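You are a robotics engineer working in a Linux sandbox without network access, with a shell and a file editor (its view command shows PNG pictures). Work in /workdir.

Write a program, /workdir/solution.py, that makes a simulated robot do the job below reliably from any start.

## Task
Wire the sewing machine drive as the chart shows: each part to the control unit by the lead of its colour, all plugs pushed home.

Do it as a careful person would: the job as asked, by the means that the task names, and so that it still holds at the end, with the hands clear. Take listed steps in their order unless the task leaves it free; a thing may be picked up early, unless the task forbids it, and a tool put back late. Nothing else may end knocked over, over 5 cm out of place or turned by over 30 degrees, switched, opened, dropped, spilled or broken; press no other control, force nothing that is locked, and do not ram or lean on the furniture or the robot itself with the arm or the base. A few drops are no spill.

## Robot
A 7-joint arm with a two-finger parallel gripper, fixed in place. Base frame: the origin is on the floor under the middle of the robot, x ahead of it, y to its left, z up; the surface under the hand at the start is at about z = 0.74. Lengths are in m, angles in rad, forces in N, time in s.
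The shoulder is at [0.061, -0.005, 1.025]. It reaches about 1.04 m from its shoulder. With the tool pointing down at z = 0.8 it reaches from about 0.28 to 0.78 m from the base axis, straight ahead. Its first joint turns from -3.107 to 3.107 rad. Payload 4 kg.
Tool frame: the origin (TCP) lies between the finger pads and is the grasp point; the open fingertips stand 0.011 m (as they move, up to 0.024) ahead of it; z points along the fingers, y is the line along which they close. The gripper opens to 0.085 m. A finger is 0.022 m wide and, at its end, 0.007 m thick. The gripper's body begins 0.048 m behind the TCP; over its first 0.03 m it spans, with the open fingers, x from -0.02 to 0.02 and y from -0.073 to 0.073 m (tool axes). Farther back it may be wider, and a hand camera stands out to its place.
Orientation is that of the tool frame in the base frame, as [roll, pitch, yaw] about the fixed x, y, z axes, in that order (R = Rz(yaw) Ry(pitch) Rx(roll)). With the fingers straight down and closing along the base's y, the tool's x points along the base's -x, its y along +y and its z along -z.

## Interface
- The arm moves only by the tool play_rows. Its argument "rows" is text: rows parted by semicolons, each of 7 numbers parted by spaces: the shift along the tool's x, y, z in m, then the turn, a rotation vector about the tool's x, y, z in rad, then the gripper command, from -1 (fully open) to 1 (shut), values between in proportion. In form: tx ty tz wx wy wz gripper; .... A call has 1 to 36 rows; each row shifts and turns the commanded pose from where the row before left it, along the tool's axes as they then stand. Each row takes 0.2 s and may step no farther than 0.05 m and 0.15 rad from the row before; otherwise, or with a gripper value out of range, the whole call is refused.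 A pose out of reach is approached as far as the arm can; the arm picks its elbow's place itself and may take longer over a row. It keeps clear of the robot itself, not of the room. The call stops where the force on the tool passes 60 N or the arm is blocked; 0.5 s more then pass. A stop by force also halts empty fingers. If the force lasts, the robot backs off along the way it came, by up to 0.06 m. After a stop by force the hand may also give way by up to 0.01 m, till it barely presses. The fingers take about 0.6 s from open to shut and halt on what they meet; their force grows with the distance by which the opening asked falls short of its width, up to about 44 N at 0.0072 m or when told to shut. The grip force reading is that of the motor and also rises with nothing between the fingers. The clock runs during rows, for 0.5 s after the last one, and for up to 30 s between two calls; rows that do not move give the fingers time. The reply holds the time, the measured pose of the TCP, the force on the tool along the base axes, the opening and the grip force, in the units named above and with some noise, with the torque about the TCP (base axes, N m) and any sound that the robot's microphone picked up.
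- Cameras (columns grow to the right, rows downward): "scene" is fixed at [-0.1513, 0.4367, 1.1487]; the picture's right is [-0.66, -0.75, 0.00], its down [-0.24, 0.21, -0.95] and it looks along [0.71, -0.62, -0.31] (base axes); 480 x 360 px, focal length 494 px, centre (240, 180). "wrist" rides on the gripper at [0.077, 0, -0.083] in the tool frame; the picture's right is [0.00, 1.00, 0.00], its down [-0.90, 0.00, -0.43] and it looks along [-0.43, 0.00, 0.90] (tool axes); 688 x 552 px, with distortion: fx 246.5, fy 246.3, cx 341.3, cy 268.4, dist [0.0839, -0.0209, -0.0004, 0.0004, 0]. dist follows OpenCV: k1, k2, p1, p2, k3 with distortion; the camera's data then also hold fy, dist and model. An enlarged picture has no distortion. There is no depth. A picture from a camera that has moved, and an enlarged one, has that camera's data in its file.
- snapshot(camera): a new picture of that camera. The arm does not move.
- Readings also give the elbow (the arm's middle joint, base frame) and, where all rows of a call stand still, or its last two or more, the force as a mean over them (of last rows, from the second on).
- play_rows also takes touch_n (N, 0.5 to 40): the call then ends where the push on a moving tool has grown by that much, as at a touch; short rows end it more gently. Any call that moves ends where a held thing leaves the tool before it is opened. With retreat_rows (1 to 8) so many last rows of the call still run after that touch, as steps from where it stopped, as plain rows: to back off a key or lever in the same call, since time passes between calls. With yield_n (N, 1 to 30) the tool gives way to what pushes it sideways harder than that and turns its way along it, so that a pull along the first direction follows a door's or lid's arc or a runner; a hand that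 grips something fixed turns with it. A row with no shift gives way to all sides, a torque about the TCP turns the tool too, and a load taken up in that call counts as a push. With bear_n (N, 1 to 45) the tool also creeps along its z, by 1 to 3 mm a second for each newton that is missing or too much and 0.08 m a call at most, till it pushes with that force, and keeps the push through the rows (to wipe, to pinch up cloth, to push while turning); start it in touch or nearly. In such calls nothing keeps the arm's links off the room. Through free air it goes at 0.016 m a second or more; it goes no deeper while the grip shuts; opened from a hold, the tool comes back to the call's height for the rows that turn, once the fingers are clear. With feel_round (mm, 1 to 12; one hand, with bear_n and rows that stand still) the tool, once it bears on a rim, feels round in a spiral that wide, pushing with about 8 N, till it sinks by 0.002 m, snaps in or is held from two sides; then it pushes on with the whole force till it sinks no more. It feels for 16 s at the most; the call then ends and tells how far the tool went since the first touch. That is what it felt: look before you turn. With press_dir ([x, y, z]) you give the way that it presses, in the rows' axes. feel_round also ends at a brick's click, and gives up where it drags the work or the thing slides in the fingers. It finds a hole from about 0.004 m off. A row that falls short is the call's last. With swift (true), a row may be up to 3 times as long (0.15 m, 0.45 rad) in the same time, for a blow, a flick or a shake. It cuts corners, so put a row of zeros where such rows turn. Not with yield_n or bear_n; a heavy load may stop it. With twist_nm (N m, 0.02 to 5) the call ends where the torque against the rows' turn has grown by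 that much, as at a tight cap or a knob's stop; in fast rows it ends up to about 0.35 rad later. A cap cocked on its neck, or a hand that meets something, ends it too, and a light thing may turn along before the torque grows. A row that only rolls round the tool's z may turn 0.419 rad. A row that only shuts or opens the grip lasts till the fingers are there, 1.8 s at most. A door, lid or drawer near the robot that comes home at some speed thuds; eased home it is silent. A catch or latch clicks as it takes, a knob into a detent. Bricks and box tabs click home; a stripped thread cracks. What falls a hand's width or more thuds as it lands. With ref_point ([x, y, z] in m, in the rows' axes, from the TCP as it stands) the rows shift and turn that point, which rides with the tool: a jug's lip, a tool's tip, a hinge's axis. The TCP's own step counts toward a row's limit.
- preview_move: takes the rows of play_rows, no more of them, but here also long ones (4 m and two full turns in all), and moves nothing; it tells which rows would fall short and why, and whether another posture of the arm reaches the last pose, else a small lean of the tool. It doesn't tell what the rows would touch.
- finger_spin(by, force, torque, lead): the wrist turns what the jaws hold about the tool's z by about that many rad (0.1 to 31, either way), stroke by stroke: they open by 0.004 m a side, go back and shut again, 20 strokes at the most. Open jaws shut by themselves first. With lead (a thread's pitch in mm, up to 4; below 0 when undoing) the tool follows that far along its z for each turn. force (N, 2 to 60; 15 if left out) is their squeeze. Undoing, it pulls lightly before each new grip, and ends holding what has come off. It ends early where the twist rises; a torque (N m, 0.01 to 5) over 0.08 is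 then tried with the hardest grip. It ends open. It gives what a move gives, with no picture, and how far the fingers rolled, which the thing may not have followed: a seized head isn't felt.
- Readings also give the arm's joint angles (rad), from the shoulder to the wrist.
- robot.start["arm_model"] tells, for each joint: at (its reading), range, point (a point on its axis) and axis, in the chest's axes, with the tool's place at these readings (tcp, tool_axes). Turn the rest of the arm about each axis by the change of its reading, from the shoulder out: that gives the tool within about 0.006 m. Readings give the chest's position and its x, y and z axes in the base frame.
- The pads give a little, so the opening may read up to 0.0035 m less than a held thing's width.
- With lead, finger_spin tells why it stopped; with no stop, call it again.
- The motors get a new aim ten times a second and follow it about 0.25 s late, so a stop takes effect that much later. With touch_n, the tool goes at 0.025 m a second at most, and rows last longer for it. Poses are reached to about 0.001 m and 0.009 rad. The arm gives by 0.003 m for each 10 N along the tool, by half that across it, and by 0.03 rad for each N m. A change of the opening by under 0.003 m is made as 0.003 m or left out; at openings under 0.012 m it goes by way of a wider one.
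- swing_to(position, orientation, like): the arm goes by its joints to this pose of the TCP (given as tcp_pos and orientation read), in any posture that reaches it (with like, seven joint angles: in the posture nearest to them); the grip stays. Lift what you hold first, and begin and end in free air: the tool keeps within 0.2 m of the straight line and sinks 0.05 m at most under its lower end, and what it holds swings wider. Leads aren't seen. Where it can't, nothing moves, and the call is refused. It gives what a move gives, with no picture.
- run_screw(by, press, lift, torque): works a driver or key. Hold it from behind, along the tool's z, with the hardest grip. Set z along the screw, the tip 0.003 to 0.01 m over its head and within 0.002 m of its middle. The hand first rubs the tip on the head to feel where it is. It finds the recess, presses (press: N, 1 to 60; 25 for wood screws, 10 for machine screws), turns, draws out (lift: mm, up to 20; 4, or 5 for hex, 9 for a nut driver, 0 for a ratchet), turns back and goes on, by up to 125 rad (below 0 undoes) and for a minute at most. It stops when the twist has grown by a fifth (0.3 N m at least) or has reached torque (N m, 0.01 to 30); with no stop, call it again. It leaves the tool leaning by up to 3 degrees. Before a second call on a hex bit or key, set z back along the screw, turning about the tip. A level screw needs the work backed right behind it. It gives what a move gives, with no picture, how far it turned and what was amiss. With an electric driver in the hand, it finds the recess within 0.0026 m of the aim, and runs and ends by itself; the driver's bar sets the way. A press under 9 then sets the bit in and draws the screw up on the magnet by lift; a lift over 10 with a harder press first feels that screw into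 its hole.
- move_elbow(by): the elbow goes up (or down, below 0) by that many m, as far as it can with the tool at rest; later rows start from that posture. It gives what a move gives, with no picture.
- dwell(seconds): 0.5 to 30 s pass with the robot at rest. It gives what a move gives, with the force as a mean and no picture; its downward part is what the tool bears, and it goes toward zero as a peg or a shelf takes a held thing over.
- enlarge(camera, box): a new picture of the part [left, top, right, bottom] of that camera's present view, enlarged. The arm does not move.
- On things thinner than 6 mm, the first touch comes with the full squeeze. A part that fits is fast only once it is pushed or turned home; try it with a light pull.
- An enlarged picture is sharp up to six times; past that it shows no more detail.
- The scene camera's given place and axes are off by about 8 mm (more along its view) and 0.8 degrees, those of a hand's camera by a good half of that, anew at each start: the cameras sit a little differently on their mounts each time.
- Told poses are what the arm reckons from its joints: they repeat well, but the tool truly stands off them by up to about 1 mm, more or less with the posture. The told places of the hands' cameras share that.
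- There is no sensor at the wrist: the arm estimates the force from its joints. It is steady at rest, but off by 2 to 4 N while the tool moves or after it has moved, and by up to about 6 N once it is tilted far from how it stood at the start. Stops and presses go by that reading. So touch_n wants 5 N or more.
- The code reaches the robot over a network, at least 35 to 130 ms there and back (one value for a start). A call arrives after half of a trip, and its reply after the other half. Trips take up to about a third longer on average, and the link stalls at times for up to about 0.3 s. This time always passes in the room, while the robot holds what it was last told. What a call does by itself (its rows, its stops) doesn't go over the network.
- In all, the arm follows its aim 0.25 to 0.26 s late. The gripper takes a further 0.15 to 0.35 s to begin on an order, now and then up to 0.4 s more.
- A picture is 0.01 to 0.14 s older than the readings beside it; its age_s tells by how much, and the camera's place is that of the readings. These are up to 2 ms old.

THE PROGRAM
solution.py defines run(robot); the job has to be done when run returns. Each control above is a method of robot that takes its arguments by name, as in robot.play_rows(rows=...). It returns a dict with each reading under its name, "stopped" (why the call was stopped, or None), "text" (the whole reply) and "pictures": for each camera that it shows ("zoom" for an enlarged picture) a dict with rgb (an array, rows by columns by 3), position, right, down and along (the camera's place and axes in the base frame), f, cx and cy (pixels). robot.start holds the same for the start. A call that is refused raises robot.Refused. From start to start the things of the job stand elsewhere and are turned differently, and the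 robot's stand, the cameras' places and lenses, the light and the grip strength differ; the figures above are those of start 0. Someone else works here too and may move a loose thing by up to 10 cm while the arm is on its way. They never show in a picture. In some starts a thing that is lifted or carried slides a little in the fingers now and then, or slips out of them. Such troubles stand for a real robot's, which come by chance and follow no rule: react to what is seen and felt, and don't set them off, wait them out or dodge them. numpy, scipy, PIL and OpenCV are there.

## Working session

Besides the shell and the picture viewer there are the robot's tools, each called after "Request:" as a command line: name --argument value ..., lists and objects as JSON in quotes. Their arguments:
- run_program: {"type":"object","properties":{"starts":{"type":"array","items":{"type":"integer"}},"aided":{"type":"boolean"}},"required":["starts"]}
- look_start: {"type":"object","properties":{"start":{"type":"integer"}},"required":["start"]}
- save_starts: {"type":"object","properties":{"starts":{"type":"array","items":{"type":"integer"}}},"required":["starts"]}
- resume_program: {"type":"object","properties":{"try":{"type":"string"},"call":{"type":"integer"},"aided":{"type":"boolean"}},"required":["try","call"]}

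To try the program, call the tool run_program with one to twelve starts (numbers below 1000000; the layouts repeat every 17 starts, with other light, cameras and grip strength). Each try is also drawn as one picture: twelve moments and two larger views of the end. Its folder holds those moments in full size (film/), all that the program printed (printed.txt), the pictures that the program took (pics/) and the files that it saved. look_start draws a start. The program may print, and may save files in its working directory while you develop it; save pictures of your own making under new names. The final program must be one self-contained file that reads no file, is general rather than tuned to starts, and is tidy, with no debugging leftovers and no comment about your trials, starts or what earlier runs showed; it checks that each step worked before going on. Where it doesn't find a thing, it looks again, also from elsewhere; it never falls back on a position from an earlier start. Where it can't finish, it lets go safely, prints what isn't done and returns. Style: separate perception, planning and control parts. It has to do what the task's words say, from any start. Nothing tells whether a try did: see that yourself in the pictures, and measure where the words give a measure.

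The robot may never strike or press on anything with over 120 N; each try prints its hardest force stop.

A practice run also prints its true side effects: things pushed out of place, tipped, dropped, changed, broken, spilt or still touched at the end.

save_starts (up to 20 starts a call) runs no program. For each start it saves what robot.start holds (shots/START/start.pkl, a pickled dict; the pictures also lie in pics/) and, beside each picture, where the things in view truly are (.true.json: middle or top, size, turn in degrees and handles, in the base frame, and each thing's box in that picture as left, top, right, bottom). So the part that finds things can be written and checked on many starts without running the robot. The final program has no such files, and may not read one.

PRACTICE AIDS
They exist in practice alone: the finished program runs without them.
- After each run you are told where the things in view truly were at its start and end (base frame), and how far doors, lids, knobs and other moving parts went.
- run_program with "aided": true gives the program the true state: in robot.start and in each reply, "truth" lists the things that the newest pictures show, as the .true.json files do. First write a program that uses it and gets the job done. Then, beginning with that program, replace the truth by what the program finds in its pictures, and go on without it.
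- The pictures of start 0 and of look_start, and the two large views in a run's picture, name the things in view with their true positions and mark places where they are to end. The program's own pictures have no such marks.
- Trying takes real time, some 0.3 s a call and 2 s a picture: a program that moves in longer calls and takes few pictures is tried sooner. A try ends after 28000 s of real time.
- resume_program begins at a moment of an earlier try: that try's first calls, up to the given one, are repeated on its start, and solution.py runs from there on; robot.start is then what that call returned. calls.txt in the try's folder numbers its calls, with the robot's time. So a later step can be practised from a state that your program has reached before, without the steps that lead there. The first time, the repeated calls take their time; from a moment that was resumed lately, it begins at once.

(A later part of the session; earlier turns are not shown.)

View /workdir/dev/m2.png

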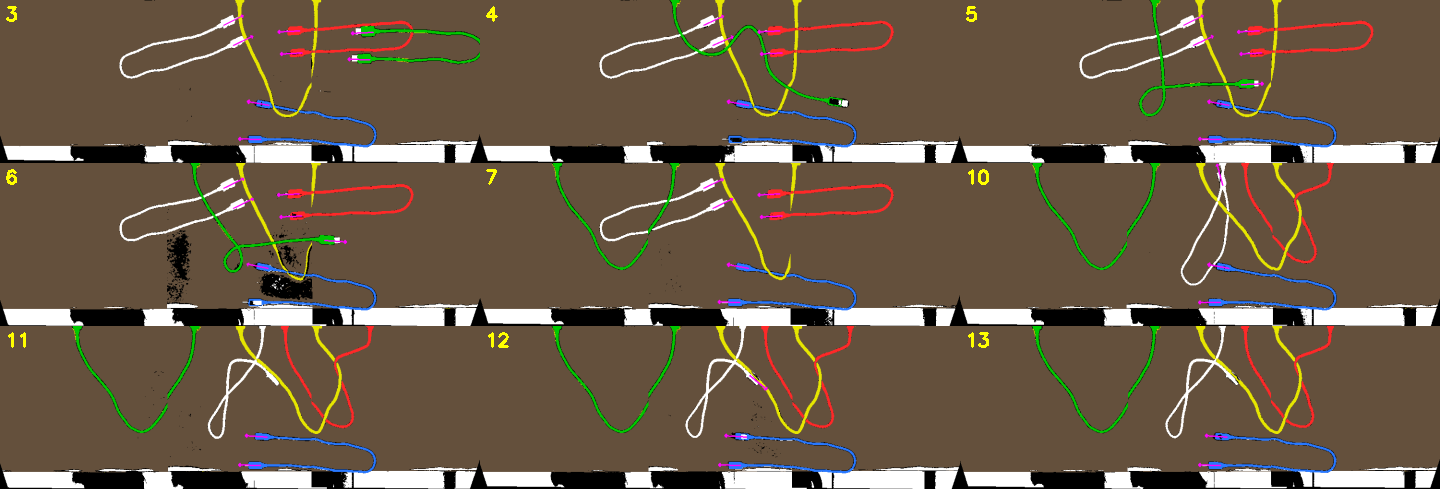

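```bash
cd /workdir && wc -l src/* && cat build.sh && cat src/a_base.py && cat dev/hook.py
```

```text
  126 src/a_base.py
   89 src/b1_view.py
  153 src/b2_labels.py
  317 src/b3_plugs.py
   58 src/c1_views.py
  204 src/c2_grasp.py
  146 src/d_arm.py
   62 src/e1_sockets.py
  298 src/e2_job.py
 1453 total
#!/bin/bash
# build.sh [extra files appended for practice]
cd /workdir; cat src/[a-z]*.py "$@" > solution.py; python -m py_compile solution.py
"""Wires the sewing machine drive: each part to the control unit by the lead of its colour.

The hand camera does all the seeing. It is first calibrated on the socket labels. Then, lead by
lead, a plug is found, gripped, measured in the fingers, pushed home and checked.
"""
from contextlib import suppress
from dataclasses import dataclass
from functools import cache, cached_property
from itertools import combinations, permutations, product

import cv2
import numpy as np
from scipy.ndimage import gaussian_filter, gaussian_filter1d
from scipy.optimize import least_squares
from scipy.sparse.csgraph import dijkstra, minimum_spanning_tree
from scipy.spatial.transform import Rotation

# --------------------------------------------------------------------------------------------
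# The robot and the things of the job (m, rad, N)
# --------------------------------------------------------------------------------------------

UP = np.array([0.0, 0.0, 1.0])
TABLE_Z = 0.74
FULL_OPENING = 0.085
SHOULDER, SHOULDER_Z = np.array([0.06, 0.0]), 1.025
HAND_LENGTH, WRIST_REACH = 0.31, (0.245, 0.725)
CAMERA_PLACE = np.array([0.077, 0.0, -0.083])
CAMERA_AXES = np.array([[0.0, 1.0, 0.0], [-0.9031, 0.0, -0.4295], [-0.4295, 0.0, 0.9031]]).T

COLOURS = ("green", "blue", "yellow", "white", "red")
SOCKET_HEIGHT = 0.042
LABEL_SIZE = np.array([0.0322, 0.0262])
BODY_LENGTH, BODY_HEIGHT, CORNER_RADIUS = 0.028, 0.013, 0.002
BODY_WIDTH = {"green": 0.016, "blue": 0.013, "yellow": 0.016, "white": 0.013, "red": 0.013}
TIP_LENGTH = {"green": 0.013, "blue": 0.014, "yellow": 0.013, "white": 0.010, "red": 0.010}
CONE_LENGTH, CONE_RADII = 0.010, (0.0045, 0.003)
PUSH_FORCE, HOME_GAP = 46, 0.0007
CABLE_WIDTH, CABLE_LENGTH, CABLE_SPAN = 0.0045, 0.47, 0.38


# --------------------------------------------------------------------------------------------
# Geometry
# --------------------------------------------------------------------------------------------

def direction(heading):
    return np.array([np.cos(heading), np.sin(heading), 0.0])


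def wrap(angle):
    return (angle + np.pi) % (2 * np.pi) - np.pi


def turn(rotation_vector):
    return Rotation.from_rotvec(rotation_vector).as_matrix()


def turn_between(a, b):
    """The rotation vector, in the axes of a, that takes the orientation a to b."""
    return Rotation.from_matrix(a.T @ b).as_rotvec()


def azimuth(point):
    return np.arctan2(point[1] - SHOULDER[1], point[0] - SHOULDER[0])


@dataclass
class Pose:
    """A frame: its origin and its axes (as columns) in a parent frame."""
    p: np.ndarray
    R: np.ndarray

    def __matmul__(self, other):
        return Pose(self.p + self.R @ other.p, self.R @ other.R)

    def inverse(self):
        return Pose(-self.R.T @ self.p, self.R.T)

    def to_parent(self, points):
        return self.p + np.asarray(points) @ self.R.T

    def to_local(self, points):
        return (np.asarray(points) - self.p) @ self.R

    def shifted(self, shift):
        return Pose(self.p + shift, self.R)

    def nudged(self, change):
        """Shifted and turned along its own axes by a vector of six."""
        return self @ Pose(change[:3], turn(change[3:6]))

    @property
    def heading(self):
        return np.arctan2(self.R[1, 0], self.R[0, 0])


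def level_pose(point, heading):
    return Pose(np.array(point, float), turn(UP * heading))


def tool_axes(heading, lean=0.0, roll=0.0):
    """Fingers down and leaning towards the heading, with the camera behind them."""
    return turn(UP * heading) @ turn([roll, 0, 0]) @ turn([0, np.pi - lean, 0])


def ramp(values, low, high):
    return np.clip((values - low) / (high - low), 0, 1)


def heading_and_tilt(pose):
    """Splits a tool pose into the heading that the wrist has wound to and the tilt after it."""
    upright = pose.R @ tool_axes(0).T
    _, _, z, w = Rotation.from_matrix(upright).as_quat()
    middle = azimuth(pose.p) + np.radians(25)
    heading = middle + wrap(2 * np.arctan2(z, w) - middle)
    return heading, turn_between(turn(UP * heading), upright)


def steps_between(start, end, stride):
    """Poses on the straight way to the end; the wrist takes the way round that it is able to."""
    (h0, t0), (h1, t1) = heading_and_tilt(start), heading_and_tilt(end)
    angle = np.hypot(h1 - h0, np.linalg.norm(t1 - t0))
    count = max(1, int(np.ceil(max(np.linalg.norm(end.p - start.p) / stride, angle / 0.13))))
    return [Pose(start.p + s * (end.p - start.p),
                 turn(UP * (h0 + s * (h1 - h0))) @ turn(t0 + s * (t1 - t0)) @ tool_axes(0))
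            for s in np.arange(1, count + 1) / count]


import builtins, pickle, time, traceback
_log = open("log.txt", "w", buffering=1)
def log(*a):
    np.set_printoptions(suppress=True, linewidth=220, precision=4)
    builtins.print(*a, file=_log)
_n = [0, 0]
def keep(s):
    im = np.where(s.bare[..., None], np.uint8([60, 80, 100]), np.uint8([0, 0, 0]))
    for c, k in dict(white=(255, 255, 255), green=(0, 200, 0), blue=(255, 120, 40), yellow=(0, 230, 230), red=(40, 40, 255)).items():
        im[s.leads[c]] = k
    for ps in s.plugs.values():
        for p in ps:
            q = [((s.row.to_local(p.to_parent([x, 0, 0]))[:2] - [s.DEPTHS[0], s.SIDES[0]]) * 1000)[::-1].astype(int).tolist() for x in (-0.01, 0.035)]
            cv2.arrowedLine(im, q[0], q[1], (255, 0, 255), 2)
    cv2.imwrite("map%02d.png" % _n[0], im[::-1, ::-1]); log("   map", _n[0]); _n[0] += 1
_enlarge = Eye.enlarge
_joints = open("joints.txt", "w", buffering=1)
def _enl(self, box):
    builtins.print(_n[1], *self.arm.reading["joint angles"], file=_joints)
    log("      [pic %d]" % _n[1]); _n[1] += 1
    return _enlarge(self, box)
Eye.enlarge = _enl
```

```bash
cd /workdir && cat src/c1_views.py src/c2_grasp.py
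```

```text
# --------------------------------------------------------------------------------------------
# Planning: where the hand may be and where it looks from
#
# The row's frame lies on the table under the middle of the control unit's face.
# --------------------------------------------------------------------------------------------

LEAN = np.radians(15)
IN_HAND = Pose(np.array([-0.002, 0.0, 0.021]), tool_axes(0, LEAN).T)
PUSHING_TILTS = np.radians([(38, 0), (30, -14), (30, 14), (20, 0)])
CALIBRATION_VIEWS = [(0, 20, 0, 0.27), (-35, 20, 0, 0.25), (-20, 30, 15, 0.21), (0, 5, 25, 0.24),
                     (0, 33, 0, 0.22), (0, 5, -25, 0.24), (20, 30, -15, 0.21), (35, 20, 0, 0.25)]


def hand_points(opening):
    """Corners of the fingers, the gripper's body and the camera, in the tool's frame."""
    half = opening / 2
    boxes = [(-0.011, 0.011, half + 0.007, 0.024), (-0.011, 0.011, half + 0.013, 0.008),
             (-0.012, 0.012, half + 0.027, -0.02), (-0.02, 0.02, half + 0.045, -0.048),
             (-0.02, 0.02, 0.073, -0.07), (-0.055, -0.033, 0.015, -0.085), (0.069, 0.097, 0.016, -0.085),
             (-0.038, 0.038, 0.038, -0.10), (-0.04, 0.08, 0.048, -0.14), (-0.045, 0.045, 0.045, -0.22)]
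    return np.array([[x, side * y, z] for back, front, y, z in boxes for x in (back, front) for side in (-1, 1)])


def room_to_devices(tool, opening, row):
    """How far the hand stays in front of the devices, whose upper parts stand back."""
    depth, _, height = row.to_local(tool.to_parent(hand_points(opening))).T
    return np.min(np.interp(height, [0.095, 0.1, 0.15, 0.16, 0.28, 0.29], [0, 0.012, 0.012, 0.022, 0.022, 1]) - depth)


def meets_plugs(tool, opening, seated):
    """Whether the fingers or their knuckles would touch one of the plugs in the sockets."""
    spine = np.arange(-0.035, 0.02, 0.006)[:, None] * [1, 0, 0]
    x, y, z = tool.to_local(np.reshape([plug.to_parent(spine) for plug in seated], (-1, 3))).T
    reach = opening / 2 + np.interp(-z, [-0.024, -0.008, 0.02, 0.048], [0.007, 0.013, 0.027, 0.045])
    return np.any((np.abs(x) < 0.021) & (np.abs(y) < reach + 0.009) & (z < 0.033))


def viewpoint(target, axes, distance, above_fingers=0.0):
    """The tool pose that puts the target at this distance, so many rad above the picture's middle."""
    sight = CAMERA_AXES @ [0, -np.sin(above_fingers), np.cos(above_fingers)]
    return Pose(target - axes @ (CAMERA_PLACE + distance * sight), axes)


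def seated_pose(socket):
    return Pose(socket.to_parent([-BODY_LENGTH / 2, 0, 0]), socket.R)


def socket_viewpoint(socket):
    """Close to the pose in which the hand will hold the plug there, so that both share their errors."""
    return (seated_pose(socket) @ IN_HAND.inverse()).shifted(socket.R @ [-0.02, 0, 0.02])


def pushing_pose(socket, gap, lean, roll):
    """The pose with the front corners of the fingers just behind a plug that stands out by the gap."""
    axes = tool_axes(socket.heading, lean, roll)
    return Pose(socket.to_parent([-gap - BODY_LENGTH - 0.003, 0, 0]) - axes @ [-0.011, 0, 0.021], axes)


def at_height(tool, height):
    """The pose, raised so that the tool stands at least this high above the table."""
    return tool.shifted(UP * max(0, TABLE_Z + height - tool.p[2]))


def survey_viewpoint(row, side):
    return kept_clear(viewpoint(row.to_parent([-0.17, side, 0]), tool_axes(row.heading), 0.34, 0.3), 0.03, row, 0.02)


def out_of_reach(tool, margin=0.0):
    """The level shift that would bring the wrist within the arm's reach."""
    wrist = tool.to_parent([0, 0, -HAND_LENGTH])
    outward = wrist[:2] - SHOULDER
    nearest, farthest = np.sqrt(np.maximum(np.add(WRIST_REACH, [margin, -margin]) ** 2 - (wrist[2] - SHOULDER_Z) ** 2, 0))
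    radius = np.linalg.norm(outward)
    return np.append(outward * (np.clip(radius, nearest, farthest) / radius - 1), 0)


def kept_clear(tool, opening, row, margin):
    """The pose, drawn within the arm's reach and back from the devices."""
    tool = tool.shifted(out_of_reach(tool, margin))
    return tool.shifted(row.R[:, 0] * min(0, room_to_devices(tool, opening, row) - margin))


def clear_route(start, waypoints, opening, row):
    """The way through the waypoints, with a margin to all limits that narrows only at its ends."""
    poses = [start]
    for waypoint in waypoints:
        poses += steps_between(poses[-1], waypoint, 0.03)
    margins = [min(0.02, *(0.3 * np.linalg.norm(pose.p - end.p) for end in (start, poses[-1]))) for pose in poses]
    return [kept_clear(pose, opening, row, margin) for pose, margin in zip(poses[1:-1], margins[1:])] + poses[-1:]


def close_viewpoints(thing, lean, above_fingers, opening, row):
    """Poses to look at a thing on the table from, best first: those with the hand headed like it."""
    across = np.copysign(np.pi / 2, wrap(thing.heading - row.heading))
    choices = []
    for rank, heading in enumerate((thing.heading, row.heading + across, row.heading - across, row.heading)):
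        wanted = viewpoint(thing.p, tool_axes(heading, lean), 0.195, above_fingers)
        tool = kept_clear(wanted, opening, row, 0.008)
        choices.append((np.linalg.norm(tool.p - wanted.p) + 0.025 * rank, tool))
    return [tool for _, tool in sorted(choices, key=lambda choice: choice[0])]


def on_leash(route, anchor, span):
    """The route, lowered or drawn in wherever the cable behind the hand wouldn't reach from the anchor."""
    def tail(tool):
        return (tool @ IN_HAND).to_parent([-0.045, 0, 0]) - anchor.to_parent([-0.045, 0, 0])

    span = max(span, *(np.linalg.norm(tail(end)[:2]) + 0.004 for end in (route[0], route[-1])))
    leashed = []
    for tool in route:
        reach = tail(tool)
        flat = min(np.linalg.norm(reach[:2]), span - 0.004)
        allowed = np.append(reach[:2] * flat / np.linalg.norm(reach[:2]), min(reach[2], np.sqrt(span ** 2 - flat ** 2)))
        leashed.append(tool.shifted(allowed - reach))
    return leashed


# --------------------------------------------------------------------------------------------
# Planning: grips, and what to do next
# --------------------------------------------------------------------------------------------

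@dataclass
class Grasp:
    thing: Pose
    tool: Pose
    opening: float
    cost: float
    fit_to_insert: bool


def obstruction(view, colour, plug=None):
    """How much each pixel is in the fingers' way: plugs more than cables, and most what lies on this plug."""
    layer = np.max(list(view.leads.values()), 0)
    size = int(0.009 * view.focal / (view.camera.p[2] - TABLE_Z))
    own = np.zeros(layer.shape, np.uint8)
    if plug is not None:
        tip = CORNERS * [TIP_LENGTH[colour] / 2, 0.006, 0.005] + [(BODY_LENGTH + TIP_LENGTH[colour]) / 2, 0, 0]
        for part in (*plug_surface(colour), tip):
            pixels = view.project(plug.to_parent(part * [1, 1.15, 1]))
            cv2.fillConvexPoly(own, cv2.convexHull(pixels.astype(np.int32)), 1)
    layer = layer * (1 - own)
    thick = cv2.morphologyEx(layer, cv2.MORPH_OPEN, disc(size))
    thick = cv2.dilate(thick, np.ones((size // 3, size // 3), np.uint8)) * layer
    foreign = np.max([view.leads[other] for other in HUES if other != colour], 0)
    return layer + 4 * thick, 4 * foreign * own


def grasps_at(thing, width, axes, cost, fit_to_insert, view, obstacles, row, seated):
    """The grips with the fingers so turned that are free of the devices, priced by what lies under them."""
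    tool = Pose(thing.p - axes @ IN_HAND.p, axes)
    foot = level_pose(thing.p, thing.heading)
    beside, on_top = obstacles
    for gap, surcharge in ((0.005, 0), (0.0028, 10)):
        opening = width + 2 * gap
        tool = tool.shifted(UP * max(0, TABLE_Z + 0.001 - tool.to_parent(hand_points(opening))[:, 2].min()))
        if (room_to_devices(tool, opening, row) > 0.002 and not meets_plugs(tool, opening, seated)
                and not out_of_reach(tool).any()):
            strips = [(beside, sorted((side * (width / 2 + 0.001), side * (opening / 2 + 0.008)))) for side in (-1, 1)]
            clutter = sum(view.sample(level_grid(foot, (-0.013, 0.0135), sides, thing.p[2] - TABLE_Z), layer).sum()
                          for layer, sides in strips + [(on_top, (-width / 2, width / 2))])
            yield Grasp(thing, tool, opening, cost + surcharge + clutter, fit_to_insert)


def lies_on_side(colour, plug):
    return abs(plug.R[2, 1]) > 0.7 and BODY_WIDTH[colour] > BODY_HEIGHT


def plug_grasps(view, colour, plug, row, seated):
    """Ways to grip the plug. Only some of them let the hand put it into a socket."""
    on_side = lies_on_side(colour, plug)
    width = BODY_HEIGHT if on_side else BODY_WIDTH[colour]
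    pitch = np.clip(-np.arcsin(plug.R[2, 0]), -0.25, 0.25)
    obstacles = obstruction(view, colour, plug)
    grasps = []
    for about, lean, roll in product((0, np.pi), (LEAN, 0), np.radians([0, -11, 11, -22, 22])):
        axes = tool_axes(plug.heading + about, lean - pitch * np.cos(about), roll)
        for shift in np.array([0, -3, -6, -9, -13, -17, 5, 10, 15]) / 1000:
            direct = about == 0 and lean == LEAN and -0.0095 < shift <= 0 and abs(roll) < 0.25 and not on_side
            cost = 1500 * abs(shift) + 100 * abs(roll) + (0 if direct else 110 + 5 * about)
            spot = plug.shifted(shift * plug.R[:, 0])
            grasps += grasps_at(spot, width, axes, cost, direct, view, obstacles, row, seated)
    return grasps


def way_out(view, plug):
    """How far to slide the plug along itself before lifting it, so that no cable rides up on it."""
    layer = np.max(list(view.leads.values()), 0)

    def crossed(along):
        return all(view.sample(level_grid(level_pose(plug.p, plug.heading), along, sides, 0.01), layer).sum() > 8
                   for sides in ((-0.015, -0.011), (0.011, 0.015)))

    return -0.03 if crossed((0.01, 0.03)) else 0.04 if crossed((-0.045, -0.012)) else 0.0


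def cable_grasps(view, colour, around, row, seated):
    """Ways to grip the cable near a place."""
    obstacles = obstruction(view, colour)
    grasps = []
    for spot, about, roll in product(cable_spots(view, colour, around), (0, np.pi), np.radians([0, -20, 20])):
        cost = 1000 * np.linalg.norm(spot.p - around.p) + 100 * abs(roll) + 5 * about
        axes = tool_axes(spot.heading + about, 0, roll)
        grasps += grasps_at(spot, CABLE_WIDTH + 0.003, axes, cost, False, view, obstacles, row, seated)
    return grasps


def free_place(survey, plug, anchor, span, least_move=0.04):
    """A pose near by where the plug can lie with room for the fingers on both sides."""
    room = cv2.distanceTransform(survey.bare.astype(np.uint8), cv2.DIST_L2, 5) / 1000
    depth, side, _ = np.moveaxis(survey.row.to_local(survey.grid), -1, 0)
    away = np.linalg.norm(survey.grid[..., :2] - plug.p[:2], axis=2)
    cost = (away + 6 * np.clip(0.035 - room, 0, None) + 3 * np.clip(least_move - away, 0, None)
            + 3 * np.clip(depth + 0.1, 0, None) + 3 * np.clip(survey.edge + 0.1 - depth, 0, None)
            + 3 * np.clip(np.abs(side) - 0.36, 0, None))
    if anchor is not None:
        cost += 10 * np.clip(np.linalg.norm(survey.grid - anchor.to_parent([-0.045, 0, 0]), axis=2) - span, 0, None)
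    place = survey.grid.reshape(-1, 3)[cost.argmin()]
    off = wrap(plug.heading - survey.row.heading)
    return level_pose([*place[:2], TABLE_Z + BODY_HEIGHT / 2], plug.heading - np.clip(off - np.clip(off, -1.6, 1.6), -0.8, 0.8))


def covering(sockets, colour, plugs):
    """How badly this lead, once it is wired, will lie on or between these plugs."""
    first, second = (socket for key, socket in sockets.items() if key[0] == colour)
    ends = np.array([first.to_parent([-0.038, 0, 0]), second.to_parent([-0.038, 0, 0])])
    depth = np.sqrt(CABLE_LENGTH ** 2 - np.sum((ends[1] - ends[0]) ** 2)) / 2.1
    share = np.linspace(0, 1, 60)[:, None]
    loop = (ends[0] + share * (ends[1] - ends[0]) - 4 * depth * share * (1 - share) * first.R[:, 0])[:, :2]
    loop = np.vstack([first.p[:2], loop, second.p[:2]]).astype(np.float32)
    inside = np.array([cv2.pointPolygonTest(loop, plug.p[:2].tolist(), True) for plug in plugs])
    return np.sum(1 - ramp(np.abs(inside), 0.02, 0.06)) + (len(set(inside > 0)) == 2) + 0.1 * np.sum(inside > 0)


def next_lead(survey, sockets, filled, tries):
    """The lead to work on: one that is half done, else the first in the order with the least tangling."""
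    empty = {colour: sum(key[0] == colour and key not in filled for key in sockets) for colour in COLOURS}
    waiting = [colour for colour in COLOURS if empty[colour]]
    harm = {(early, late): covering(sockets, early, survey.plugs[late]) + 1.5 * (late in survey.over[early])
            + 6 * (empty[late] < empty[early]) + 1.5 * max(0, tries[early] - tries[late] - 3)
            for early, late in permutations(waiting, 2)}
    order = min(permutations(waiting), key=lambda order: sum(harm[pair] for pair in combinations(order, 2)))
    log("   order", *order, {c: o for c, o in survey.over.items() if o})
    return order[0]


def next_plug(survey, sockets, empty, tries):
    """Which of a lead's empty sockets to fill next, and the plug to take for it if one is in sight.

    The inner plug goes first, unless the outer one could then be pushed off the table. The plugs
    keep their left and right, and so the cable keeps its own bend.
    """
    row = survey.row
    plugs = sorted(survey.plugs[empty[0][0]], key=lambda plug: -row.to_local(plug.p)[0])
    if not plugs:
        return empty[0], None
    if len(plugs) == 1:
        return min(empty, key=lambda key: np.linalg.norm(sockets[key].p - plugs[0].p)), plugs[0]
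    plug = plugs.pop((int(row.to_local(plugs[1].p)[0] < survey.edge + 0.105) + tries // 2) % 2)
    leftward = -plug.to_local(plugs[0].p)[1]
    return max(empty, key=lambda key: leftward * row.to_local(sockets[key].p)[1]), plug
```

```bash
cd /workdir && cat src/d_arm.py src/e1_sockets.py
```

```text
# --------------------------------------------------------------------------------------------
# Control: the arm and its camera
# --------------------------------------------------------------------------------------------

class Arm:
    """Moves the tool to poses in the base frame. Rows are reckoned from the measured pose."""

    def __init__(self, robot):
        self.robot = robot
        self.reading = robot.start
        self.opening = FULL_OPENING
        self.snaps = 0

    @property
    def pose(self):
        axes = Rotation.from_euler("xyz", self.reading["orientation"]).as_matrix()
        return Pose(np.array(self.reading["tcp_pos"], float), axes)

    @property
    def force(self):
        return np.array(self.reading.get("mean force", self.reading["ft_force"]), float)

    @property
    def width(self):
        return self.reading["grip_width"]

    def _rows(self, poses):
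        rows, last = [], self.pose
        jaws = 1 - 2 * self.opening / FULL_OPENING
        for pose in poses:
            row = [*last.to_local(pose.p), *turn_between(last.R, pose.R), jaws]
            rows.append(" ".join(f"{value:.6f}" for value in row))
            last = pose
        return "; ".join(rows)

    def _path(self, waypoints, stride):
        poses = [self.pose]
        for waypoint in waypoints:
            poses += steps_between(poses[-1], waypoint, stride)
        return poses[1:]

    def reaches(self, *waypoints):
        poses = self._path(waypoints, 0.045)
        keep = np.unique(np.linspace(0, len(poses) - 1, 12).round().astype(int))
        return "would fall short" not in self.robot.preview_move(rows=self._rows([poses[i] for i in keep]))

    def move(self, *waypoints, stride=0.04, rest=0, **options):
        """Goes through the waypoints. Returns why it stopped early, or None."""
        poses = self._path(waypoints, stride)
        poses += poses[-1:] * rest
        for first in range(0, len(poses), 36):
            part = poses[first:first + 36]
            self.reading = self.robot.play_rows(rows=self._rows(part), **options)
            self.snaps += "snap" in self.reading["text"].partition("heard:")[2].split("\n")[0]
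            reason = self.reading["stopped"] or ("out of reach" in self.reading["text"] and "out of reach")
            if reason:
                log("     stop:", reason[:150], self.reading["joint angles"] if "reach" in reason else "")
                return reason
        return None

    def arrive(self, tool):
        """A short, gentle move that is repeated until the tool stands just there."""
        for _ in range(3):
            reason = self.move(tool, stride=0.01, rest=1, touch_n=12)
            if reason or np.linalg.norm(self.pose.p - tool.p) < 0.0005:
                break
        return reason

    def feel_in(self, way):
        """Bears on what lies this way and feels round for a hole."""
        self.move(self.pose, rest=2, bear_n=12, press_dir=(way @ self.pose.R).tolist(), feel_round=4)

    def push(self, way, unloaded, most_travel):
        """Pushes step by step up to the full force, or until the wrist gives way, and eases off again.

        Each step also takes back what the load has bent the tool off its line.
        """
        start, asked, forces, travels = self.pose, np.zeros(6), [0, 0], [0, 0]
        while forces[-1] < PUSH_FORCE and travels[-1] < most_travel:
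            step = np.append(start.p + (travels[-1] + 0.004) * way - self.pose.p,
                             0.8 * self.pose.R @ turn_between(self.pose.R, start.R))
            asked += step
            if self.move(Pose(self.pose.p + step[:3], turn(step[3:]) @ self.pose.R), rest=2):
                return
            forces.append(-(self.force - unloaded) @ way)
            travels.append((self.pose.p - start.p) @ way)
            if forces[-1] > 15 and forces[-1] - forces[-3] < 3 and travels[-1] - travels[-3] < 0.0015 or len(forces) > 20:
                break
        log("       push", *["%.1f:%.0f" % (t * 1000, f) for t, f in zip(travels[2:], forces[2:])])
        self.move(Pose(2 * self.pose.p - start.p - asked[:3], turn(-asked[3:]) @ self.pose.R), stride=0.01, rest=1)

    def set_opening(self, opening):
        self.opening = opening
        self.reading = self.robot.play_rows(rows=self._rows([self.pose]))

    def _swing(self, joints):
        start = self.robot.start
        model = start["arm_model"]
        pose = Pose(np.array(model["tcp"]), np.array(model["tool_axes"]).T)
        for point, axis, at, angle in reversed(list(zip(model["point"], model["axis"], model["at"], joints))):
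            rotation = turn(np.array(axis) * (angle - at))
            pose = Pose(point + rotation @ (pose.p - point), rotation @ pose.R)
        pose = Pose(np.array(start["chest position"]), np.array(start["chest axes"]).T) @ pose
        self.reading = self.robot.swing_to(
            position=pose.p.tolist(), orientation=Rotation.from_matrix(pose.R).as_euler("xyz").tolist(),
            like=[float(angle) for angle in joints])

    def fold_wrist(self, bearing):
        """Takes the posture whose last joint is mid-range while the tool heads away from the robot.

        The wrist is turned over while it is straight, high above the table.
        """
        self.move(Pose(np.append(self.pose.p[:2], max(self.pose.p[2], 1.05)), self.pose.R),
                  Pose(np.append(SHOULDER, 1.09) + 0.36 * direction(bearing), self.pose.R))
        joints = np.array(self.reading["joint angles"])
        joints[5] = np.copysign(0.1, joints[5])
        self._swing(joints)
        for bend in (-0.1, -1.46):
            self._swing([-bearing - 0.48, 0.27, -1.14, 1.57, -2.9, bend, -0.26])


class Eye:
    """Takes enlarged pictures with the hand's camera."""

    def __init__(self, arm):
        self.arm = arm
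        self.mount = np.zeros(6)

    def enlarge(self, box):
        reply = self.arm.robot.enlarge(camera="wrist", box=[int(round(edge)) for edge in box])
        return View(reply["pictures"]["zoom"], self.mount)

    def look_at(self, points):
        """A picture that is just large enough to show the points."""
        lens = self.arm.robot.start["pictures"]["wrist"]
        local = (self.arm.pose @ Pose(CAMERA_PLACE, CAMERA_AXES).nudged(self.mount)).to_local(points)
        flat = local[:, :2] / np.maximum(local[:, 2:], 0.02)
        radius = np.minimum((flat ** 2).sum(1, keepdims=True), 2.5)
        pixels = flat * (1 + 0.0839 * radius - 0.0209 * radius ** 2) * lens["f"] + [lens["cx"], lens["cy"]]
        size = np.array(lens["rgb"].shape[1::-1])
        low, high = np.clip(pixels.min(0), 0, size), np.clip(pixels.max(0), 0, size)
        half = size / 2 * np.clip(np.max((high - low) / size), 1 / 6, 1)
        middle = np.clip((low + high) / 2, half, size - half)
        return self.enlarge([*(middle - half), *(middle + half)])


# --------------------------------------------------------------------------------------------
# The job
# --------------------------------------------------------------------------------------------

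class GiveUp(Exception):
    """The job can't go on."""


def box_corners(pose, half):
    return pose.to_parent(CORNERS * half)


def find_row(arm, eye):
    """Calibrates the camera on the control unit. Returns the row's frame and the unit's sockets."""
    for bearing in (0.2, -0.4, 0.8, -1.0, 1.4, 0.0, 0.5):
        arm.move(Pose(np.append(arm.pose.p[:2], 1.06), arm.pose.R),
                 Pose(np.append(SHOULDER, 1.06) + 0.38 * direction(bearing), tool_axes(bearing, 0.42)), rest=1)
        face = find_control_unit([eye.enlarge([0, 40, 400, 360]), eye.enlarge([288, 40, 688, 360])])
        if face is None:
            continue
        views = []
        for heading, lean, roll, distance in CALIBRATION_VIEWS:
            axes = tool_axes(face.heading + np.radians(heading), np.radians(lean), np.radians(roll))
            tool = viewpoint(face.p, axes, distance, 0.05)
            if arm.reaches(tool) and not arm.move(tool, rest=2):
                views.append(eye.look_at(box_corners(face, [0, 0.125, 0.035])))
        result = calibrate(views, face)
        if result:
            eye.mount, sockets = result
            middle = np.mean([socket.p for socket in sockets.values()], 0)
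            return level_pose([*middle[:2], TABLE_Z], sockets["red"].heading), sockets
    raise GiveUp("the control unit wasn't found")


def find_parts(arm, eye, row):
    """The rough poses of the parts' sockets, left and right of the control unit."""
    parts = {}
    for distance, sides in ((0.3, (0.26, -0.27)), (0.24, (-0.4, -0.2, 0.2, 0.4, 0.55, -0.55))):
        for side in sides:
            face = Pose(row.to_parent([0, side, SOCKET_HEIGHT]), row.R)
            tool = viewpoint(face.p, tool_axes(row.heading, np.radians(20)), distance, 0.1)
            if len(parts) == len(COLOURS) or not arm.reaches(tool) or arm.move(tool, rest=1):
                continue
            for colour, label in scan_face(eye.look_at(box_corners(face, [0, 0.19, 0.03])), face, 0.17):
                if abs(row.to_local(label.p)[1]) > 0.12:
                    parts.setdefault(colour, label)
    return parts


def measure_sockets(arm, eye, row, rough):
    """Looks at each socket from close by, one after another along the row."""
    exact = {}
    for key, socket in sorted(rough.items(), key=lambda item: row.to_local(item[1].p)[1]):
        for shift in ([0, 0, 0], [-0.02, 0, 0.03], [-0.04, 0, 0.01]):
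            arm.move(socket_viewpoint(socket).shifted(row.R @ shift), rest=3)
            found = measure_socket(eye.look_at(box_corners(socket, [0, 0.03, 0.028])), socket, key[0])
            if found is not None:
                exact[key] = found
                break
    return exact
```

```bash
cd /workdir && cat src/e2_job.py
```

```text
class Setback(Exception):
    """A step didn't work out. The hand lets go and the table is looked at anew."""


class Wiring:
    """Fills the sockets one by one."""

    def __init__(self, arm, eye, row, sockets):
        self.arm, self.eye, self.row, self.sockets = arm, eye, row, sockets
        self.filled = {}
        self.tries = dict.fromkeys(COLOURS, 0)
        self.table = None
        self.held = None

    @property
    def seated(self):
        return [seated_pose(self.sockets[key]) for key in self.filled]

    def anchor(self, colour):
        """The plug of this lead that is in its socket, if any."""
        return next((seated_pose(self.sockets[key]) for key in self.filled if key[0] == colour), None)

    # ---- moves

    def travel(self, tool, height=0.11, rest=1, anchor=None, span=CABLE_SPAN, **options):
        start = self.arm.pose
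        route = clear_route(start, [at_height(start, height), at_height(tool, height), tool], self.arm.width, self.row)
        if anchor is not None:
            route = on_leash([start, *route], anchor, span)[1:]
        reason = self.arm.move(*route, rest=rest, **options)
        if reason:
            raise Setback(reason)

    def release(self, opening):
        self.arm.set_opening(opening)
        self.held = None
        self.arm.move(self.arm.pose.shifted(-0.04 * self.arm.pose.R[:, 2]), stride=0.015)

    # ---- looking

    def survey(self):
        sides = [-0.3, 0.0, 0.3]
        if self.row.to_local(self.arm.pose.p)[1] > 0:
            sides.reverse()
        views = []
        for side in sides:
            self.travel(survey_viewpoint(self.row, side), 0.2)
            views.append(self.eye.enlarge([150, 0, 538, 311]))
        self.table = Survey(views, self.row, {key: self.sockets[key] for key in self.filled})
        log("survey t=%.0f" % self.arm.reading["clock"], *[c[0] + str([(*(self.row.to_local(p.p)[:2] * 1000).round().astype(int).tolist(), round(np.degrees(wrap(p.heading - self.row.heading)))) for p in v]).replace(" ", "") for c, v in self.table.plugs.items() if v])
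        keep(self.table)

    def look_at(self, thing, lean, above_fingers, half):
        for tool in close_viewpoints(thing, lean, above_fingers, self.arm.width, self.row):
            if self.arm.reaches(at_height(tool, 0.11), tool):
                self.travel(tool, rest=2)
                return self.eye.look_at(box_corners(thing, half))
        raise Setback("no place to look from")

    def look_at_plug(self, colour, plug):
        """The plug's full pose and a view of it from straight above."""
        above = self.look_at(plug, 0, 0.44, [0.05, 0.04, 0.005])
        found = plug_near(above, colour, plug, self.seated)
        if found is None:
            raise Setback("the plug is no longer where it was")
        plug = fit_plug([above], colour, found, [0.01, 0.01, 0.0005, 0.05, 0.05, 0.3])[0]
        plug = level_pose(plug.p, plug.heading)
        return measure_plug([above, self.look_at(plug, LEAN, 0.05, [0.045, 0.035, 0.005])], colour, plug, self.seated), above

    def gap_at(self, key):
        plug = seated_pose(self.sockets[key])
        self.travel(kept_clear(viewpoint(plug.p, tool_axes(plug.heading, 0.15), 0.19, 0.05), self.arm.width, self.row, 0.008), 0.1, rest=2)
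        return measure_gap(self.eye.look_at(box_corners(plug, [0.035, 0.025, 0.01])), key[0], self.sockets[key])

    def look_in_hand(self, colour):
        """Brings what is known of the held plug up to date."""
        view = self.eye.look_at(box_corners(self.arm.pose @ self.held, [0.028, 0.012, 0.008]))
        held = measure_held_plug(view, colour, self.arm.pose, self.held)
        if held is None:
            raise Setback("the plug isn't in the fingers as it should be")
        self.held = held

    # ---- handling

    def choose(self, grasps, most_cost):
        """The best grip that the arm can reach, or None."""
        for grasp in sorted(grasps, key=lambda grasp: grasp.cost)[:40]:
            if grasp.cost < most_cost and self.arm.reaches(at_height(grasp.tool, 0.09), grasp.tool):
                return grasp
        return None

    def grip(self, grasp, thing, widths):
        """Comes down by feel and shuts the fingers. A cable under them is passed over."""
        arm = self.arm
        arm.opening = grasp.opening
        self.travel(grasp.tool.shifted(-0.025 * grasp.tool.R[:, 2]), 0.09)
        arm.arrive(grasp.tool.shifted(-0.02 * grasp.tool.R[:, 2]))
        f0 = arm.force
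        if arm.move(grasp.tool, stride=0.005, rest=1, touch_n=8):
            arm.move(arm.pose.shifted(UP * (0.001 + 0.0003 * max(0, arm.force[2] - f0[2]))), rest=1)
        log("   grasp cost %.0f direct %s open %.0f" % (grasp.cost, grasp.fit_to_insert, grasp.opening * 1000), (thing.to_local(grasp.thing.p) * 1000).round(), "down", (arm.force - f0).round(), ((arm.pose.p - grasp.tool.p) * 1000).round(1))
        if arm.pose.p[2] > grasp.tool.p[2] + 0.0065:
            raise Setback("something is in the fingers' way")
        arm.set_opening(0.0)
        if not widths[0] < arm.width < widths[1]:
            raise Setback(f"the fingers closed to {arm.width * 1000:.1f} mm")
        self.held = arm.pose.inverse() @ thing

    def put_down(self, colour, height=0.09, span=CABLE_SPAN, least_move=0.04, roll=0.0):
        """Lays what the hand holds in a free place, tipped by the roll."""
        anchor = self.anchor(colour)
        place = free_place(self.table, self.arm.pose @ self.held, anchor, span - 0.05, least_move)
        tool = Pose(place.p, place.R @ turn([roll, 0, 0])) @ self.held.inverse()
        tool = tool.shifted(UP * max(0, TABLE_Z + 0.001 - tool.to_parent(hand_points(self.arm.width + 0.008))[:, 2].min()))
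        tool = kept_clear(tool, self.arm.width + 0.008, self.row, 0.008)
        log("   put down at", (self.row.to_local(place.p) * 1000).round(), round(np.degrees(wrap(place.heading - self.row.heading))))
        self.travel(tool.shifted(UP * 0.025), height, anchor=anchor, span=span)
        self.arm.move(tool, stride=0.005, touch_n=6)
        self.release(self.arm.width + 0.008)

    def pull_out(self, colour, around, span, least_move=0.07):
        """Draws a plug that can't be gripped into the open by its cable."""
        view = self.look_at(around, 0, 0.44, [0.055, 0.055, 0.005])
        grasp = self.choose(cable_grasps(view, colour, around, self.row, self.seated), 250)
        if grasp is None:
            raise Setback("no way to grip the cable")
        self.grip(grasp, grasp.thing, (0.001, 0.011))
        self.put_down(colour, 0.05 + least_move, span, least_move)

    def carry(self, key):
        """Takes the plug to its socket, high enough for the cable to pass over the other leads.

        If the cable runs under a wired lead, it is instead drawn along low, slowly and by feel.
        """
        colour, socket = key[0], self.sockets[key]
        anchor = self.anchor(colour)
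        tool = seated_pose(socket).shifted(socket.R @ [-0.07, 0, 0.01]) @ self.held.inverse()
        if any(self.anchor(other) for other in self.table.over[colour]):
            log("   low carry")
            self.travel(tool, 0.12, rest=2, anchor=anchor, touch_n=12)
        else:
            self.travel(tool, 0.2 if anchor is None else 0.3, rest=2, anchor=anchor)
        self.look_in_hand(colour)

    def insert(self, key):
        """Puts the plug into its socket, feeling round if it meets the rim, and pushes it in."""
        arm, socket, tip = self.arm, self.sockets[key], TIP_LENGTH[key[0]]
        goal, way = seated_pose(socket) @ self.held.inverse(), socket.R[:, 0]

        def entered():
            return (arm.pose.p - goal.p) @ way > 0.003 - tip

        def report(name):
            log("     " + name, ((arm.pose.p - goal.p) @ socket.R * 1000).round(1), ((arm.force - unloaded) @ socket.R).round(), "SNAP" * (arm.snaps - snaps))

        self.travel(goal.shifted(-(tip + 0.015) * way), 0)
        reason = arm.arrive(goal.shifted(-(tip + 0.003) * way))
        if reason:
            raise Setback(reason)
        unloaded, snaps = arm.force, arm.snaps
        arm.move(goal.shifted(-0.002 * way), stride=0.002, rest=2, touch_n=8)
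        report("touch")
        if not entered():
            arm.feel_in(way)
            report("feel")
        if not entered():
            arm.move(arm.pose.shifted(-0.035 * way), stride=0.01)
            raise Setback("the plug didn't find its socket")
        arm.push(way, unloaded, (goal.p - arm.pose.p) @ way + 0.005)
        report("pushed")
        self.release(0.026)

    def push_from_behind(self, key, tool, gap):
        """Shuts the fingers on the cone, so that they bear on the back of the plug, and pushes."""
        arm = self.arm
        arm.opening = 0.02
        self.travel(tool.shifted(-0.025 * tool.R[:, 2]), 0.1)
        if not arm.arrive(tool):
            unloaded, snaps = arm.force, arm.snaps
            arm.set_opening(0.0)
            if 0.005 < arm.width < 0.011:
                arm.push(self.sockets[key].R[:, 0], unloaded, gap + 0.008)
            log("     behind", arm.width, ((arm.pose.p - tool.p) @ self.sockets[key].R * 1000).round(1), ((arm.force - unloaded) @ self.sockets[key].R).round(), "SNAP" * (arm.snaps - snaps))
        self.release(0.02)

    # ---- the job

    def secure(self, key):
        """Looks whether the plug is home. If not, pushes with the hand leaning, where the wrist is stronger."""
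        gap, allowed = self.gap_at(key), HOME_GAP
        for lean, roll in PUSHING_TILTS:
            if gap is None or gap < allowed:
                break
            tool = pushing_pose(self.sockets[key], gap, lean, roll)
            if not out_of_reach(tool).any() and self.arm.reaches(at_height(tool, 0.1), tool):
                self.push_from_behind(key, tool, gap)
                gap, allowed = self.gap_at(key), allowed + 0.0002
        log("   RESULT", key, gap and round(gap * 1000, 1))
        if gap is None:
            self.filled.pop(key, None)
            raise Setback("the plug isn't in its socket")
        self.filled[key] = gap < allowed

    def inspect(self):
        for key in sorted(self.filled, key=lambda key: self.row.to_local(self.sockets[key].p)[1]):
            self.secure(key)

    def fetch_hidden(self, colour):
        anchor = self.anchor(colour)
        start = self.row.p if anchor is None else anchor.to_parent([-0.03, 0, 0])
        spots = [(spot, length) for spot, length in self.table.cable(colour, start)
                 if self.table.edge + 0.03 < self.row.to_local(spot.p)[0] < -0.04]
        if not spots:
            raise Setback("the lead isn't in sight")
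        farthest = max(length for _, length in spots)
        spot, length = min(spots, key=lambda item: abs(item[1] - farthest + 0.04 * (1 + self.tries[colour] % 4)))
        self.pull_out(colour, spot, min(CABLE_SPAN, length), np.clip(CABLE_LENGTH + 0.03 - length, 0.08, 0.22))

    def step(self, key, rough):
        """Fills the socket, or at least brings its plug to where it can be taken. Tells which."""
        colour = key[0]
        if rough is None:
            self.fetch_hidden(colour)
            return False
        plug, view = self.look_at_plug(colour, rough)
        grasp = plug and self.choose(plug_grasps(view, colour, plug, self.row, self.seated), 220)
        if grasp is None:
            back = 0.06 + 0.03 * (self.tries[colour] % 3)
            self.pull_out(colour, level_pose(rough.to_parent([-back, 0, 0]), rough.heading), CABLE_SPAN - back)
            return False
        if grasp.fit_to_insert:
            self.grip(grasp, plug, (BODY_WIDTH[colour] - 0.002, BODY_WIDTH[colour] + 0.0012))
            self.held = Pose(self.held.p * [1, 0, 1], turn([0, turn_between(IN_HAND.R, self.held.R)[1], 0]) @ IN_HAND.R)
        else:
            self.grip(grasp, level_pose(plug.p, plug.heading), (0.003, BODY_WIDTH[colour] + 0.0015))
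        slide = way_out(view, plug)
        if slide:
            log("   slide", slide)
            tool = self.arm.pose.shifted(slide * direction(plug.heading) + 0.004 * UP)
            self.arm.move(kept_clear(tool, self.arm.width, self.row, 0.002), stride=0.005, touch_n=8)
        if not grasp.fit_to_insert:
            on_side = lies_on_side(colour, plug)
            self.put_down(colour, roll=0.9 * on_side * np.sign(plug.R[:, 0] @ self.row.R[:, 1]) * -1)
            return False
        self.carry(key)
        self.insert(key)
        self.secure(key)
        return True

    def recover(self, colour, setback):
        """Lets go of whatever the hand holds, and unwinds the arm if it has run into its limits."""
        if self.held is not None and self.arm.width > 0.003:
            with suppress(Setback):
                self.put_down(colour, least_move=0)
        self.release(min(self.arm.width + 0.01, 0.04))
        if "out of reach" in str(setback):
            self.arm.fold_wrist(azimuth(self.row.p))

    def run(self):
        for _ in range(MOST_STEPS):
            colour = None
            try:
                if len(self.filled) == len(self.sockets):
                    self.inspect()
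                    return
                self.survey()
                colour = next_lead(self.table, self.sockets, self.filled, self.tries)
                empty = [key for key in self.sockets if key[0] == colour and key not in self.filled]
                key, plug = next_plug(self.table, self.sockets, empty, self.tries[colour])
                log("STEP", key)
                self.tries[colour] += 1
                if self.step(key, plug):
                    self.tries[colour] = 0
            except Setback as setback:
                log("   SETBACK", setback)
                self.recover(colour, setback)


MOST_STEPS = 24


def run(robot):
    arm = Arm(robot)
    eye = Eye(arm)
    arm.fold_wrist(0.2)
    row, unit = find_row(arm, eye)
    parts = find_parts(arm, eye, row)
    rough = {(colour, end): socket for end, found in (("unit", unit), ("part", parts)) for colour, socket in found.items()}
    sockets = measure_sockets(arm, eye, row, rough)
    pickle.dump((eye.mount,(row.p,row.R),{k:(v.p,v.R) for k,v in sockets.items()}),open('row.pkl','wb'))
    log("mount", eye.mount, len(sockets), "sockets")
    wiring = Wiring(arm, eye, row, sockets)
    arm.set_opening(0.03)
    wiring.run()
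    wiring.survey()
    print(sum(wiring.filled.values()), "home of", len(wiring.filled))
```

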